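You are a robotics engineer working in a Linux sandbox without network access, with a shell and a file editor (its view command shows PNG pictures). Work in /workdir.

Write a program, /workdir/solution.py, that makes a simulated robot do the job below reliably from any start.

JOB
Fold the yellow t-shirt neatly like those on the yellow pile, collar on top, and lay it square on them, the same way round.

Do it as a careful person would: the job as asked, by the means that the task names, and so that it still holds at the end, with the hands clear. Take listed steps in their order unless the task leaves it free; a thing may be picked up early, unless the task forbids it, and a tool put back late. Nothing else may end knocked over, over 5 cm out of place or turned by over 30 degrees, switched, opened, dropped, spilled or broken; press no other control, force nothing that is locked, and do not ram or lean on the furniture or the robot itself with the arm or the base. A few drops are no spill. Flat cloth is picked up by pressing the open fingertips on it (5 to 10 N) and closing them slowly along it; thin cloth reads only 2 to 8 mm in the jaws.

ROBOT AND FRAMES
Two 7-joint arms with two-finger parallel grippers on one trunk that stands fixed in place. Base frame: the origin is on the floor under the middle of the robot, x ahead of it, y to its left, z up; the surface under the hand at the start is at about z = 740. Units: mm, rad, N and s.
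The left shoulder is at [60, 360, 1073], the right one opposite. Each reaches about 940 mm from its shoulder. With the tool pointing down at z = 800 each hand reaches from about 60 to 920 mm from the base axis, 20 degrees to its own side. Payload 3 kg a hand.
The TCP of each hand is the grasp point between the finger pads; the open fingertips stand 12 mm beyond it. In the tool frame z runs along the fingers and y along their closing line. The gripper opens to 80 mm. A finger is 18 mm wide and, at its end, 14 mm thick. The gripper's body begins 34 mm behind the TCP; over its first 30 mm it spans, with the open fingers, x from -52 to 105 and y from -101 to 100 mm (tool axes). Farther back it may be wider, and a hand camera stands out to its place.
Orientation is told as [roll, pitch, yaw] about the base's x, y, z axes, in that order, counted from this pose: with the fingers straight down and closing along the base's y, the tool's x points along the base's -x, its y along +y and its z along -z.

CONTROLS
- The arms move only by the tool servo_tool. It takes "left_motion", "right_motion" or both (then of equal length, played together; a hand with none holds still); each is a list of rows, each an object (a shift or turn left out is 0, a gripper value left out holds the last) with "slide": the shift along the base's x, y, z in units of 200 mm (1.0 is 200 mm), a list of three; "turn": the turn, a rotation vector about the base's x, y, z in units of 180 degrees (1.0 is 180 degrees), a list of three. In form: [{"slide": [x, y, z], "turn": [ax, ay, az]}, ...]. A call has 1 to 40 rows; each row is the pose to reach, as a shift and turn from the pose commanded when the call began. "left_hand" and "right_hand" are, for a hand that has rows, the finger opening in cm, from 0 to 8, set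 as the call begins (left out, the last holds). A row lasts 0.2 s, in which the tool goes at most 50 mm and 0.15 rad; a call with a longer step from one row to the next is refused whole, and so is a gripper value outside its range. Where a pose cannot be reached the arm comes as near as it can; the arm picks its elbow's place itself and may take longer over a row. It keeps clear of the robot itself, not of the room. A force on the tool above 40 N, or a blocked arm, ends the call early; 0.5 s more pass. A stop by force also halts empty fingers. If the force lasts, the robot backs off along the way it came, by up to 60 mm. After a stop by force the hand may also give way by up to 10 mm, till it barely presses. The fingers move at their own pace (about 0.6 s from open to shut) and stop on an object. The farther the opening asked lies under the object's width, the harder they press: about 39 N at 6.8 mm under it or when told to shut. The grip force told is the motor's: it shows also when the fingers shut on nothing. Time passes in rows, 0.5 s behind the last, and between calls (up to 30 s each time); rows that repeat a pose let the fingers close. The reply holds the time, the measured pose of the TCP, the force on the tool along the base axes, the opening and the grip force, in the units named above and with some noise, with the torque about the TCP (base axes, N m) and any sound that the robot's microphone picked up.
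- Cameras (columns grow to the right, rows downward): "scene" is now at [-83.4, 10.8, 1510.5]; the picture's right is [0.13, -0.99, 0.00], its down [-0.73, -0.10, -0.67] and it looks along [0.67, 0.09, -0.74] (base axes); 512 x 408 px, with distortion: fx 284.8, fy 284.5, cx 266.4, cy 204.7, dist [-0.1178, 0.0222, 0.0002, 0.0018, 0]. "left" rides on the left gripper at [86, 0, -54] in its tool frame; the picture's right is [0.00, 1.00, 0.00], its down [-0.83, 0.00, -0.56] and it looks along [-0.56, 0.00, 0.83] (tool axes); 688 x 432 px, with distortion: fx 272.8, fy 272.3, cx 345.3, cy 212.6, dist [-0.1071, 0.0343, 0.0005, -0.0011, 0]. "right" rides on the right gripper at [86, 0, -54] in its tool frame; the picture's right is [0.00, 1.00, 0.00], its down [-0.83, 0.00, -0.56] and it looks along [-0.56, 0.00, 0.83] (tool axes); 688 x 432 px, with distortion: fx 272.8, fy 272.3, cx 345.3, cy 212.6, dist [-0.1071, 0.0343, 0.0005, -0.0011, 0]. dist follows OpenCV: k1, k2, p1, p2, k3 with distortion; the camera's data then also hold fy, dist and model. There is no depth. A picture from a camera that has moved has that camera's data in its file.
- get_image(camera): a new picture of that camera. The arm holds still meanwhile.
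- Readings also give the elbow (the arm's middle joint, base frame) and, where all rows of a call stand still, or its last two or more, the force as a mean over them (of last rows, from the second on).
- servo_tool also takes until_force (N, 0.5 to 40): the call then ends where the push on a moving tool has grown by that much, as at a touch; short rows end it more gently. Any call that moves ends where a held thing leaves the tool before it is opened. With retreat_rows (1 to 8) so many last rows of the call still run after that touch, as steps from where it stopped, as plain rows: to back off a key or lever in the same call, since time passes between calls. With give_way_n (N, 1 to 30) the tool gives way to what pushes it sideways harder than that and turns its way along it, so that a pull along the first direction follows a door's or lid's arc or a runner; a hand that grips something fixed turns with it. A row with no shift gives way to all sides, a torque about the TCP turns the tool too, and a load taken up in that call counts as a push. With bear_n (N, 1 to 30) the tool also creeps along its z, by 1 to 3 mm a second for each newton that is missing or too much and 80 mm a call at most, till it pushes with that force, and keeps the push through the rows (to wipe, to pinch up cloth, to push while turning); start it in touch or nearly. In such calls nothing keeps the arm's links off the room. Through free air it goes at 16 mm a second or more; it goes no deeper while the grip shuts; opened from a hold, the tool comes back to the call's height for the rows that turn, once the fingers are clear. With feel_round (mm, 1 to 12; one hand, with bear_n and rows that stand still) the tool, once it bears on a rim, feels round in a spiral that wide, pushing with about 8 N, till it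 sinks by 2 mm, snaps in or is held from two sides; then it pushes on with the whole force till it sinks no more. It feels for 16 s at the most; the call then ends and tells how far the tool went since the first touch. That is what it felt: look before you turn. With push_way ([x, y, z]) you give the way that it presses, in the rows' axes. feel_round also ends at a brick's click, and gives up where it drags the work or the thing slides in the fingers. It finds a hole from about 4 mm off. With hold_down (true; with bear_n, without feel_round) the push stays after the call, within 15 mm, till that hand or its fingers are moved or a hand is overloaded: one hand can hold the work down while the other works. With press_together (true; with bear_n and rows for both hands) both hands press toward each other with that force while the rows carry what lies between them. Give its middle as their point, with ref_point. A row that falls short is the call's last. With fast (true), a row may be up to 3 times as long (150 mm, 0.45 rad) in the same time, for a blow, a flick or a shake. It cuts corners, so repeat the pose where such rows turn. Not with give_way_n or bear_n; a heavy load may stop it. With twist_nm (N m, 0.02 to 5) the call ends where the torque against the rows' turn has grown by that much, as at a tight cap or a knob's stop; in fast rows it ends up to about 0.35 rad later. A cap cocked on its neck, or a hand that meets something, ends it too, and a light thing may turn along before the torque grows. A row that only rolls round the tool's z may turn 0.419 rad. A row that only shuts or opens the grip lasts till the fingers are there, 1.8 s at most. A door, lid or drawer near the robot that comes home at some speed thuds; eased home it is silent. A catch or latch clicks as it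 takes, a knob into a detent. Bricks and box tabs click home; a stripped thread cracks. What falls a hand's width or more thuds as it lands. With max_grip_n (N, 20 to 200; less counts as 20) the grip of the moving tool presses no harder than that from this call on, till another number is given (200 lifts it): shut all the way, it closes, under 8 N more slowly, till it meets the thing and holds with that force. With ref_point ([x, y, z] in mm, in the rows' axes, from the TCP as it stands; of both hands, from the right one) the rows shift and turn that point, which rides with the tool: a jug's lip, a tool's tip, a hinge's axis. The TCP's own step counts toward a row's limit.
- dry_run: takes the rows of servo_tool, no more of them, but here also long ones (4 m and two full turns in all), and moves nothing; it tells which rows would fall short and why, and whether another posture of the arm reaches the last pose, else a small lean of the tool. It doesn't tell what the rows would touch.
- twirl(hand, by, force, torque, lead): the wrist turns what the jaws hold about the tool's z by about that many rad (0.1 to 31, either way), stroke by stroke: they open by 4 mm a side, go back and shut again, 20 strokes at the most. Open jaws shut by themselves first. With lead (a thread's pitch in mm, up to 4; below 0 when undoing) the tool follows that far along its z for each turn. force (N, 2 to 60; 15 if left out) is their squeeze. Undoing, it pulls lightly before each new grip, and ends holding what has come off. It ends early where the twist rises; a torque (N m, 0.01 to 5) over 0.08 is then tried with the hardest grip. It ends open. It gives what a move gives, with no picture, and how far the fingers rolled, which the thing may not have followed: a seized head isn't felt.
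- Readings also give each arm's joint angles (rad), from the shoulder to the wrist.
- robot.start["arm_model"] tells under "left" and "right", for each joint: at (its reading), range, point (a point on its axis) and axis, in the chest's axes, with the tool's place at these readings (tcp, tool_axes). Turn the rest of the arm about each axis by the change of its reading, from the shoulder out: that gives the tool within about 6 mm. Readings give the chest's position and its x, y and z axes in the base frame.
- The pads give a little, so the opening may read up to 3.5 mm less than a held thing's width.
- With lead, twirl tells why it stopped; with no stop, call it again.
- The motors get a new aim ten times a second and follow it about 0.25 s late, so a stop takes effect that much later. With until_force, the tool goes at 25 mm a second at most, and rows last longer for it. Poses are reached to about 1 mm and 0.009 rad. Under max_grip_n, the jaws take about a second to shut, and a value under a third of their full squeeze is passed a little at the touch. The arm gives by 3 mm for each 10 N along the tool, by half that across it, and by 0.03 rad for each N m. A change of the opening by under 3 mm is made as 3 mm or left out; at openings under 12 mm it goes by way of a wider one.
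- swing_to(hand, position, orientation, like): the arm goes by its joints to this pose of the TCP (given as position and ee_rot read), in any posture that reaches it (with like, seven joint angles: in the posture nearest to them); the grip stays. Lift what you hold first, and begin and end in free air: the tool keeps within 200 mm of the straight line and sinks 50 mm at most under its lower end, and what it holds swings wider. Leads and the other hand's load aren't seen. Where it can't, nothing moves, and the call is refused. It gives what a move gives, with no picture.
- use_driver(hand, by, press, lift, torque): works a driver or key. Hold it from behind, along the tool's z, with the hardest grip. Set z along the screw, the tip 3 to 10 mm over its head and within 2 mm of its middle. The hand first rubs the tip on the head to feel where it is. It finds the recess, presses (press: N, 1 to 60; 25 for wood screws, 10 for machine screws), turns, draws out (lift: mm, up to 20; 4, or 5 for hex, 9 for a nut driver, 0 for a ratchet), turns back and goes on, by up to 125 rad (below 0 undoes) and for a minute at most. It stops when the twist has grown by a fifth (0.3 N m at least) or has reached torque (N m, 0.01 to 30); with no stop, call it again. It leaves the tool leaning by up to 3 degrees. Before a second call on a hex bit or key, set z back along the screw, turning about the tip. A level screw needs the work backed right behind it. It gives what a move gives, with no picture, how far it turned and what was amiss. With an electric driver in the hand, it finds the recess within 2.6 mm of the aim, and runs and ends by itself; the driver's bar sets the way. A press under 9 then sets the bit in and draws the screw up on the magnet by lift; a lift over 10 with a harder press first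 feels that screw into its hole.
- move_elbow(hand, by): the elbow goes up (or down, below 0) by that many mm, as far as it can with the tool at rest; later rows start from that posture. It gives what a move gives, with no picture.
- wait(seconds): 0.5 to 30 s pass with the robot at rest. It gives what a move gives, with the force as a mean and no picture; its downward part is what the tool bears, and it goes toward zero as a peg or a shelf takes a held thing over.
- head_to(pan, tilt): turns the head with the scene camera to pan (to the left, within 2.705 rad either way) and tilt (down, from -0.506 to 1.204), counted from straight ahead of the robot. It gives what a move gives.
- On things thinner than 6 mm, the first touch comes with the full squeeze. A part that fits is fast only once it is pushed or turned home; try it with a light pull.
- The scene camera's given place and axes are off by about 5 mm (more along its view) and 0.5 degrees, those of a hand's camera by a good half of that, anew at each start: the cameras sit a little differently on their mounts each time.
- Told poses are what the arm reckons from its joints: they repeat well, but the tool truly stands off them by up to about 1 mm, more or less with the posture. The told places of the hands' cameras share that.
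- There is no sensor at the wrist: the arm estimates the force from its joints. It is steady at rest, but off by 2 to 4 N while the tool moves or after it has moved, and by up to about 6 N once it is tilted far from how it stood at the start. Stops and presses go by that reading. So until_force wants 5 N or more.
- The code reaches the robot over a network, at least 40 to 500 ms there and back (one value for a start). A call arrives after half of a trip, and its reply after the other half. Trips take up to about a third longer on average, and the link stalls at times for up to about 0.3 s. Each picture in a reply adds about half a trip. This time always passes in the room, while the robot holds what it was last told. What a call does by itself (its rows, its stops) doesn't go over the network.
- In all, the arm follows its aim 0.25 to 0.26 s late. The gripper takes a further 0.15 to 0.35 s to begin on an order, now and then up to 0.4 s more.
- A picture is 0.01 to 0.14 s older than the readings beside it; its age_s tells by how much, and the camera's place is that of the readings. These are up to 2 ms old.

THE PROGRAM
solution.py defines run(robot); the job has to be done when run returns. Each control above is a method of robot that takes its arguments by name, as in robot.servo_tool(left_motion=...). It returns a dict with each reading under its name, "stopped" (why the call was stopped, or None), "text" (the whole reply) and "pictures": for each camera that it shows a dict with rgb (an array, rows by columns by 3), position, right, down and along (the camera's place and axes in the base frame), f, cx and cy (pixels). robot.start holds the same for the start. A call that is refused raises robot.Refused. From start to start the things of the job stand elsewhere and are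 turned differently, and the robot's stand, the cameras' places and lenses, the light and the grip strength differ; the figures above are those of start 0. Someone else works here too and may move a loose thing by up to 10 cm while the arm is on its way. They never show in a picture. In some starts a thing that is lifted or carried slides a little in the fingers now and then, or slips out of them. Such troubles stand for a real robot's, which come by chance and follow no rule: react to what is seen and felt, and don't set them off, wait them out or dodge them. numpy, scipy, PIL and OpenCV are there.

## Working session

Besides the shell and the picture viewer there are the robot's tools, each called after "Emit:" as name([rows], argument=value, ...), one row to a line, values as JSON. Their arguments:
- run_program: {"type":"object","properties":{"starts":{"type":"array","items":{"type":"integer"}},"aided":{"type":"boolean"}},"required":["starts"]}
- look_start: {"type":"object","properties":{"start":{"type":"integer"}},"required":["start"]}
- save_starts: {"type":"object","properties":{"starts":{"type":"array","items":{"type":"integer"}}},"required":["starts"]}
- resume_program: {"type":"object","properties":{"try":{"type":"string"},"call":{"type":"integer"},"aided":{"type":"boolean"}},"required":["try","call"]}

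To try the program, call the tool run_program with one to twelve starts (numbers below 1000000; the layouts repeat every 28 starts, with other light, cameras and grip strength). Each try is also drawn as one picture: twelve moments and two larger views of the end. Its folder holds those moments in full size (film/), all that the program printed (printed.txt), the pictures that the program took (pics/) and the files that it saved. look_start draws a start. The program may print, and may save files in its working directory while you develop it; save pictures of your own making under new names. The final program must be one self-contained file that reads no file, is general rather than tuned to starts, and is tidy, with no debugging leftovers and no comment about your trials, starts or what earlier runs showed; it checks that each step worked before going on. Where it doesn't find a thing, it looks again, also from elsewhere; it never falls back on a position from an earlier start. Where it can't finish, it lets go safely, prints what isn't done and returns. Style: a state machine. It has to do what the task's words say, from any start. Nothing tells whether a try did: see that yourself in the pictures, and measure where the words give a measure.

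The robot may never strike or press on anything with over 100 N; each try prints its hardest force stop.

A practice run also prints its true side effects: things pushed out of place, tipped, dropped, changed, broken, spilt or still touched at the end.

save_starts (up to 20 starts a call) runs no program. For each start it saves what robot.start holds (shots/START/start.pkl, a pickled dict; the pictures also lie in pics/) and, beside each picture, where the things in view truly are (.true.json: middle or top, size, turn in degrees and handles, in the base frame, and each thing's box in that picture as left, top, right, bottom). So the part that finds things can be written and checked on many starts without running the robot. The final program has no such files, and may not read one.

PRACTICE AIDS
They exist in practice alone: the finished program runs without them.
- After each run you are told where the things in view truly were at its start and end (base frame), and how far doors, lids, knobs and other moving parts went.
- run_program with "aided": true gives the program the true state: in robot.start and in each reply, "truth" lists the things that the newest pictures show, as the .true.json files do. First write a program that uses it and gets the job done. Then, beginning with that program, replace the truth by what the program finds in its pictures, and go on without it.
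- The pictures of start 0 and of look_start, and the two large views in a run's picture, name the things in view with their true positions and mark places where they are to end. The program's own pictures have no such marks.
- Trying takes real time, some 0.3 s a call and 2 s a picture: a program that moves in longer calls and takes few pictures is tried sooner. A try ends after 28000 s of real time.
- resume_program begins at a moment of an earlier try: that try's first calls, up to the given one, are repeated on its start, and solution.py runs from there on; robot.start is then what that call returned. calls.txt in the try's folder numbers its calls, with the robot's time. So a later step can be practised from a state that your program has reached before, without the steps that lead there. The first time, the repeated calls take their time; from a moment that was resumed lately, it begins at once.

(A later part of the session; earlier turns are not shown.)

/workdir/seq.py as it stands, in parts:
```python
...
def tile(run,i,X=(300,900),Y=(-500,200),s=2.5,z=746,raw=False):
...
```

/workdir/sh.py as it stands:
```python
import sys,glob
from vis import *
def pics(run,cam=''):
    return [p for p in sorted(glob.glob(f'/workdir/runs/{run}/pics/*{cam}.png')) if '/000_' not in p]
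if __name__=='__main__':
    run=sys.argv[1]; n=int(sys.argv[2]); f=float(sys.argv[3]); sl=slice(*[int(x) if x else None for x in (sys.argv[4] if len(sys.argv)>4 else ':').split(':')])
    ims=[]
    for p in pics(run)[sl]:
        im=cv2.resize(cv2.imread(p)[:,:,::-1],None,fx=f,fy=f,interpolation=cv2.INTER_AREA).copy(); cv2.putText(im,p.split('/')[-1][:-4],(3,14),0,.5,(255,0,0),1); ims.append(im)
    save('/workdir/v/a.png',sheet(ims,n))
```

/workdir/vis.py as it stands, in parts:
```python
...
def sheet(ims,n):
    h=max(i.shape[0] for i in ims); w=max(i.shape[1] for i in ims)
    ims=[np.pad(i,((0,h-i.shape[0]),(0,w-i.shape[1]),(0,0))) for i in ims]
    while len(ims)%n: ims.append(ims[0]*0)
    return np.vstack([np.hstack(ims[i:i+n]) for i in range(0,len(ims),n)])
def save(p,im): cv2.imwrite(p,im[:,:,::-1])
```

View /workdir/v/a.png

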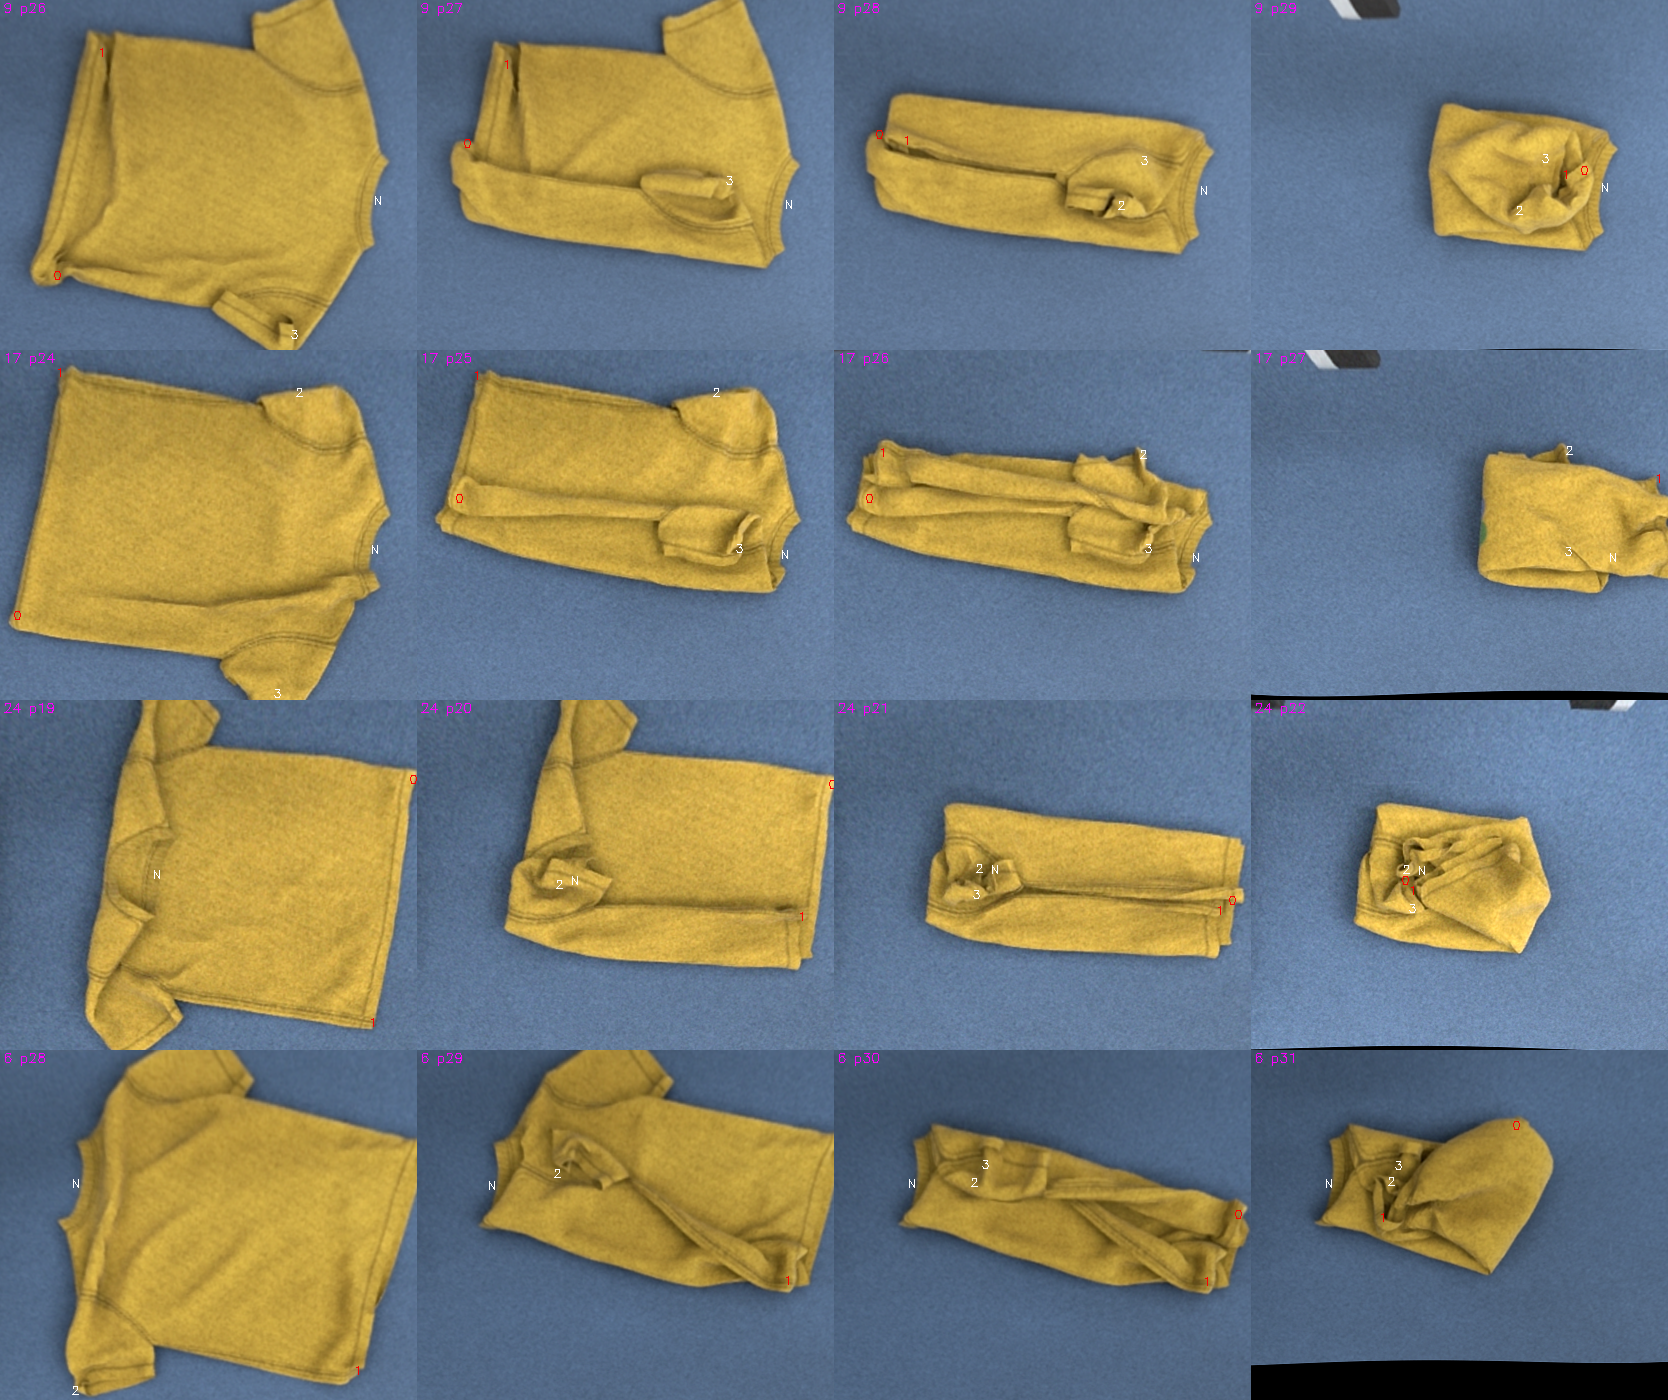

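```bash
cd /workdir && cat fit_dev.py | head -50; echo ------; cat fit2.py | head -50; cat mock.py
```

```text
import numpy as np, cv2, pickle, glob, json
import shirt as S
from seq import truths
from sh import pics
from vis import load, sheet, save
from scipy import ndimage
def case(run,i,cam=None):
    ps=pics(run); p=load(ps[i]); name=ps[i].split('_')[-1][:-4]
    g=S.white_balance(load(f'runs/{run}/pics/000_{name}.png')['rgb'])
    plan=S.Shot(p,g,name!='scene').plan(746)
    t=[x for x in truths(run).get(i,[]) if x['name']=='yellow t-shirt'][0]
    m=min(S.blobs(plan.cloth,6000),key=lambda m:np.linalg.norm(S.GRID[m].mean(0)-t['centre'][:2]))
    return plan,m,t
if __name__=='__main__':
    out=[]
    for st,idx in [(0,[21,23,25,27]),(1,[18,20,22,24]),(8,[18]),(10,[18]),(15,[18,20,22,24]),(17,[18]),(18,[32,34,36]),(24,[18,20,22,24]),(27,[18,20,22,24])]:
        for i in idx:
            run=f'008_start{st}'
            if 'scene' in pics(run)[i]: i-=1
            plan,m,t=case(run,i); out.append((f'{st}p{i}',plan.image,plan.seen,plan.red&m,m,t)); print(st,i,S.area(m),t['lies_open'])
    pickle.dump(out,open('v/cases8.pkl','wb'))
------
import numpy as np, cv2, pickle, sys,time
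import shirt as S
from shirt import *
from vis import sheet, save
OUT=np.array([[0,0],[155,0],[152,245],[192,228],[240,318],[138,378],[52,410],[0,400]],float)
FULL=np.vstack([OUT,OUT[::-1]*[-1,1]])
def template(step=8.0):
    ax=np.arange(-44,45)*step
    u,v=np.meshgrid(ax,ax+220,indexing='ij')
    d=-np.array([cv2.pointPolygonTest(FULL.astype(np.float32),p,True) for p in zip(u.ravel(),v.ravel())]).reshape(u.shape)
    top=v>318-0.0*np.abs(u)
    edge=-d/18*np.exp(-0.5*(d/18)**2)*np.where(top,3,1)
    body=np.clip(-d/20,-1,1)*np.where(top,1,0.4)*np.where((d<0)&(np.abs(u)>155),.5,1)
    return (edge+body).astype(np.float32),np.exp(-(u**2+(v-245)**2)/(2*40**2)).astype(np.float32)
T,FL=template()
def gfit(mask,red,prior=None):
    small=cv2.resize(mask.astype(np.float32),None,fx=.25,fy=.25,interpolation=cv2.INTER_AREA)
    small=np.pad(small,44); res=[]
    flower=GRID[red].mean(0) if area(red)>300 else None
    for a in range(-180,180,5):
        M=cv2.getRotationMatrix2D((44,44),a-90,1)
        sc=cv2.matchTemplate(small,cv2.warpAffine(T,M,T.shape),cv2.TM_CCORR)
        if flower is not None:
            c=GRID[::4,::4]+3+25*toward(a); sc=sc+200*np.exp(-((c-flower)**2).sum(-1)/(2*35**2))
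        i,j=np.unravel_index(sc.argmax(),sc.shape)
        res.append((sc[i,j],a,GRID[4*i,4*j]+3-220*toward(a)))
    return res
def draw(im,F,t,name,extra=[]):
    im=np.clip(im*255/max(np.percentile(im,95),.3)*.8,0,255).astype(np.uint8).copy()
    px=lambda P:np.round((np.array(P)[...,:2]-ORIGIN)/CELL).astype(np.int32)[...,::-1]
    cv2.polylines(im,[px(F.world(FULL))],True,(255,255,255),1)
    for p in extra: cv2.circle(im,tuple(px(p).tolist()),4,(255,0,255),-1)
    for k,q in enumerate(t['own_corners']+[t['neck']]): cv2.circle(im,tuple(px(q).tolist()),3,[(255,0,0),(255,0,0),(0,255,0),(0,255,0),(0,0,0)][k],-1)
    c=px(F.world([0,210])); im=np.pad(im,((150,150),(150,150),(0,0)))[c[1]+10:c[1]+290,c[0]+10:c[0]+290][::-1,::-1].copy()
    cv2.putText(im,name,(3,12),0,.45,(255,0,255),1); return cv2.resize(im,None,fx=.8,fy=.8,interpolation=cv2.INTER_AREA)
if __name__=='__main__':
    ims=[]
    for name,im,seen,red,m,t in pickle.load(open('v/cases8.pkl','rb')):
        t0=time.time(); res=gfit(m,red); sc,a,o=max(res,key=lambda r:r[0]); s2=max(r[0] for r in res if abs(wrap(r[1]-a))>40)
        oc=np.array(t['own_corners'])[:,:2]; ta=heading((oc[2]+oc[3])/2+np.array(t['neck'][:2])-oc[0]-oc[1])
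        st=max(r[0] for r in res if abs(wrap(r[1]-ta))<30)
        print(name,'err %.0f score %.0f second %.0f true %.0f'%(wrap(a-ta),sc,s2,st),end=' | ')
        ims.append(draw(im,Frame(o,a),t,name))
    save('v/a.png',sheet(ims,7))
import sys,pickle,numpy as np,traceback
from scipy.spatial.transform import Rotation as Rot
import shirt as S, kin, hybrid
from vis import load
from sh import pics
class Mock:
    Refused=RuntimeError
    def __init__(s,st):
        s.start=pickle.load(open(f'shots/{st}/start.pkl','rb')); s.ps=pics(f'007_start{st}'); s.n=0
        s.pose={h:(np.array(s.start[h+'_position']),Rot.identity()) for h in S.HANDS}; s.gap={h:80 for h in S.HANDS}; s.t=0; s.ht=(0,.8)
    def reply(s,**k):
        r=dict(time=s.t,stopped=None,text='',**k); r['head pan, tilt']=s.ht
        for h in S.HANDS: r.update({h+'_position':s.pose[h][0].tolist(),h+'_ee_rot':s.pose[h][1].as_euler('xyz').tolist(),h+'_finger_gap':s.gap[h],h+'_elbow':[60,360*S.SIDE[h],1400],h+'_joint angles':[.1,.2,.1,2,0,1,0]})
        return r
    def head_to(s,pan,tilt): s.ht=(pan,tilt); s.t+=1; return s.reply()
    def move_elbow(s,**k): return s.reply()
    def swing_to(s,**k): return s.reply()
    def servo_tool(s,**k):
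        for h in S.HANDS:
            rows=k.get(h+'_motion')
            if not rows: continue
            assert 1<=len(rows)<=40
            p0,q0=s.pose[h]; pp,qq=p0,q0; worst=0
            for r in rows:
                p=p0+200*np.array(r['slide']); q=Rot.from_rotvec(np.pi*np.array(r['turn']))*q0
                assert np.linalg.norm(p-pp)<=50 and (q*qq.inv()).magnitude()<=.15,(np.linalg.norm(p-pp),(q*qq.inv()).magnitude())
                pp,qq=p,q; e=S.extension(h,p,q)
                if e>worst: worst,wp=e,(p.round(),q.as_euler('xyz',degrees=True).round())
            if worst>716: print('   UNREACH',hybrid.caller()[3:6],h,'%.0f'%worst,*wp)
            s.pose[h]=(pp,qq)
            if h+'_hand' in k: s.gap[h]=k[h+'_hand']*10 or 3
            n=len(rows)
        s.t+=.2*n+.7; return s.reply()
    def get_image(s,camera):
        c=hybrid.caller(); i=s.n if 'survey' in c else 1 if 'stack' in c else 2; s.n+=1
        return s.reply(pictures={camera:load(s.ps[i])})
if __name__=='__main__':
    st,angle,face,plan=int(sys.argv[1]),float(sys.argv[2]),int(sys.argv[3]),sys.argv[4]
    hybrid.install(angle,face); S.P['plan']=plan
    def slide(s,goal): s.basket=goal; s.to_basket=S.distance_map(S.filled(goal.world([[-95,-130],[95,-130],[95,130],[-95,130]])))
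    S.Job.slide_basket=slide
    S.note=lambda *a:print('#',*a) if '-v' in sys.argv or a[0]=='pinch' and float(a[3].split()[1])>45 or a[0]=='SETBACK' or a[0].startswith('pair') else None
    print('=====',sys.argv[1:]); m=Mock(st); S.run(m); print('time',m.t)
```

```bash
cd /workdir && python - <<'E'
from seq import *
ims=[]
for st,r in (('1',[18,19,22,25,28,31,34]),('6',[8,11,14,17,20,23,26]),('0',[8,9,11,12,14,17,23])):
    for i in r: ims.append(tile('011_start'+st,i,X=(250,850),Y=(-400,200),raw=(i not in(18,26,23) or st=='6' and i==23)))
save('v/a.png',sheet(ims,7))
E
grep "left_hand=0.0\|right_hand=0.0" runs/011_start6/log.txt runs/011_start0/log.txt | grep -v bear | sed 's/ E .*//; s/real=[0-9]*//' | cut -c1-150
```

```text
runs/011_start6/log.txt:[9] t=15.5   left_hand=0.0 L(647,190,809) g8.6 F(2,1,-0) R(603,-477,1072) g80.1 F(-0,-1,0)
runs/011_start6/log.txt:[18] t=30.9   right_hand=0.0 L(560,-20,1449) g8.1 F(1,-1,1) R(541,-20,1246) g4.8 F(1,4,0)
runs/011_start6/log.txt:[27] t=50.5   left_hand=0.0 L(641,105,784) g4.8 F(2,-3,3) R(590,-190,1450) g4.6 F(-1,1,-0)
runs/011_start6/log.txt:[39] t=74.7   left_hand=0.0 L(591,-145,1107) g2.6 F(1,-0,1) R(590,-190,1450) g4.6 F(-2,3,-1)
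runs/011_start6/log.txt:[49] t=88.3   right_hand=0.0 L(560,-19,1450) g2.6 F(1,-3,1) R(566,-55,1057) g2.2 F(0,3,-1)
runs/011_start6/log.txt:[58] t=102.0   left_hand=0.0 L(632,-153,1022) g0.0 F(0,-2,1) R(591,-190,1450) g2.2 F(-0,1,-1)
runs/011_start6/log.txt:[68] t=118.5   left_hand=0.0 L(512,-324,942) g0.0 F(-1,-3,2) R(590,-190,1450) g2.2 F(-0,2,-0)
runs/011_start6/log.txt:[78] t=134.1   left_hand=0.0 L(627,-159,1021) g2.4 F(0,-1,0) R(590,-190,1450) g2.2 F(-0,3,-1)
runs/011_start6/log.txt:[159] t=334.4   left_hand=0.0 L(651,310,784) g4.8 F(2,-1,-0) R(520,-450,1130) g80.1 F(-0,0,0)
runs/011_start0/log.txt:[9] t=18.4   left_hand=0.0 L(703,160,808) g6.5 F(-0,1,-1) R(706,-605,1072) g80.0 F(2,2,0)
runs/011_start0/log.txt:[19] t=32.3   right_hand=0.0 L(560,-20,1450) g6.2 F(-1,-0,-3) R(556,-40,1236) g2.5 F(1,-0,-2)
runs/011_start0/log.txt:[28] t=50.6   left_hand=0.0 L(731,77,783) g4.9 F(1,-0,-1) R(590,-190,1450) g2.5 F(-1,1,-2)
runs/011_start0/log.txt:[40] t=69.8   left_hand=0.0 L(581,-175,1011) g0.0 F(-1,-1,-2) R(590,-190,1450) g2.5 F(-1,1,-3)
runs/011_start0/log.txt:[50] t=87.4   left_hand=0.0 L(576,-169,1017) g0.0 F(-1,-1,-0) R(590,-189,1451) g2.5 F(0,-0,-2)
runs/011_start0/log.txt:[60] t=102.5   left_hand=0.0 L(577,-168,1011) g2.2 F(-2,-1,-1) R(589,-189,1450) g2.5 F(-1,1,-2)
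runs/011_start0/log.txt:[70] t=117.6   right_hand=0.0 L(560,-19,1450) g2.2 F(-2,-0,-2) R(622,-25,992) g2.5 F(-2,0,-1)
```

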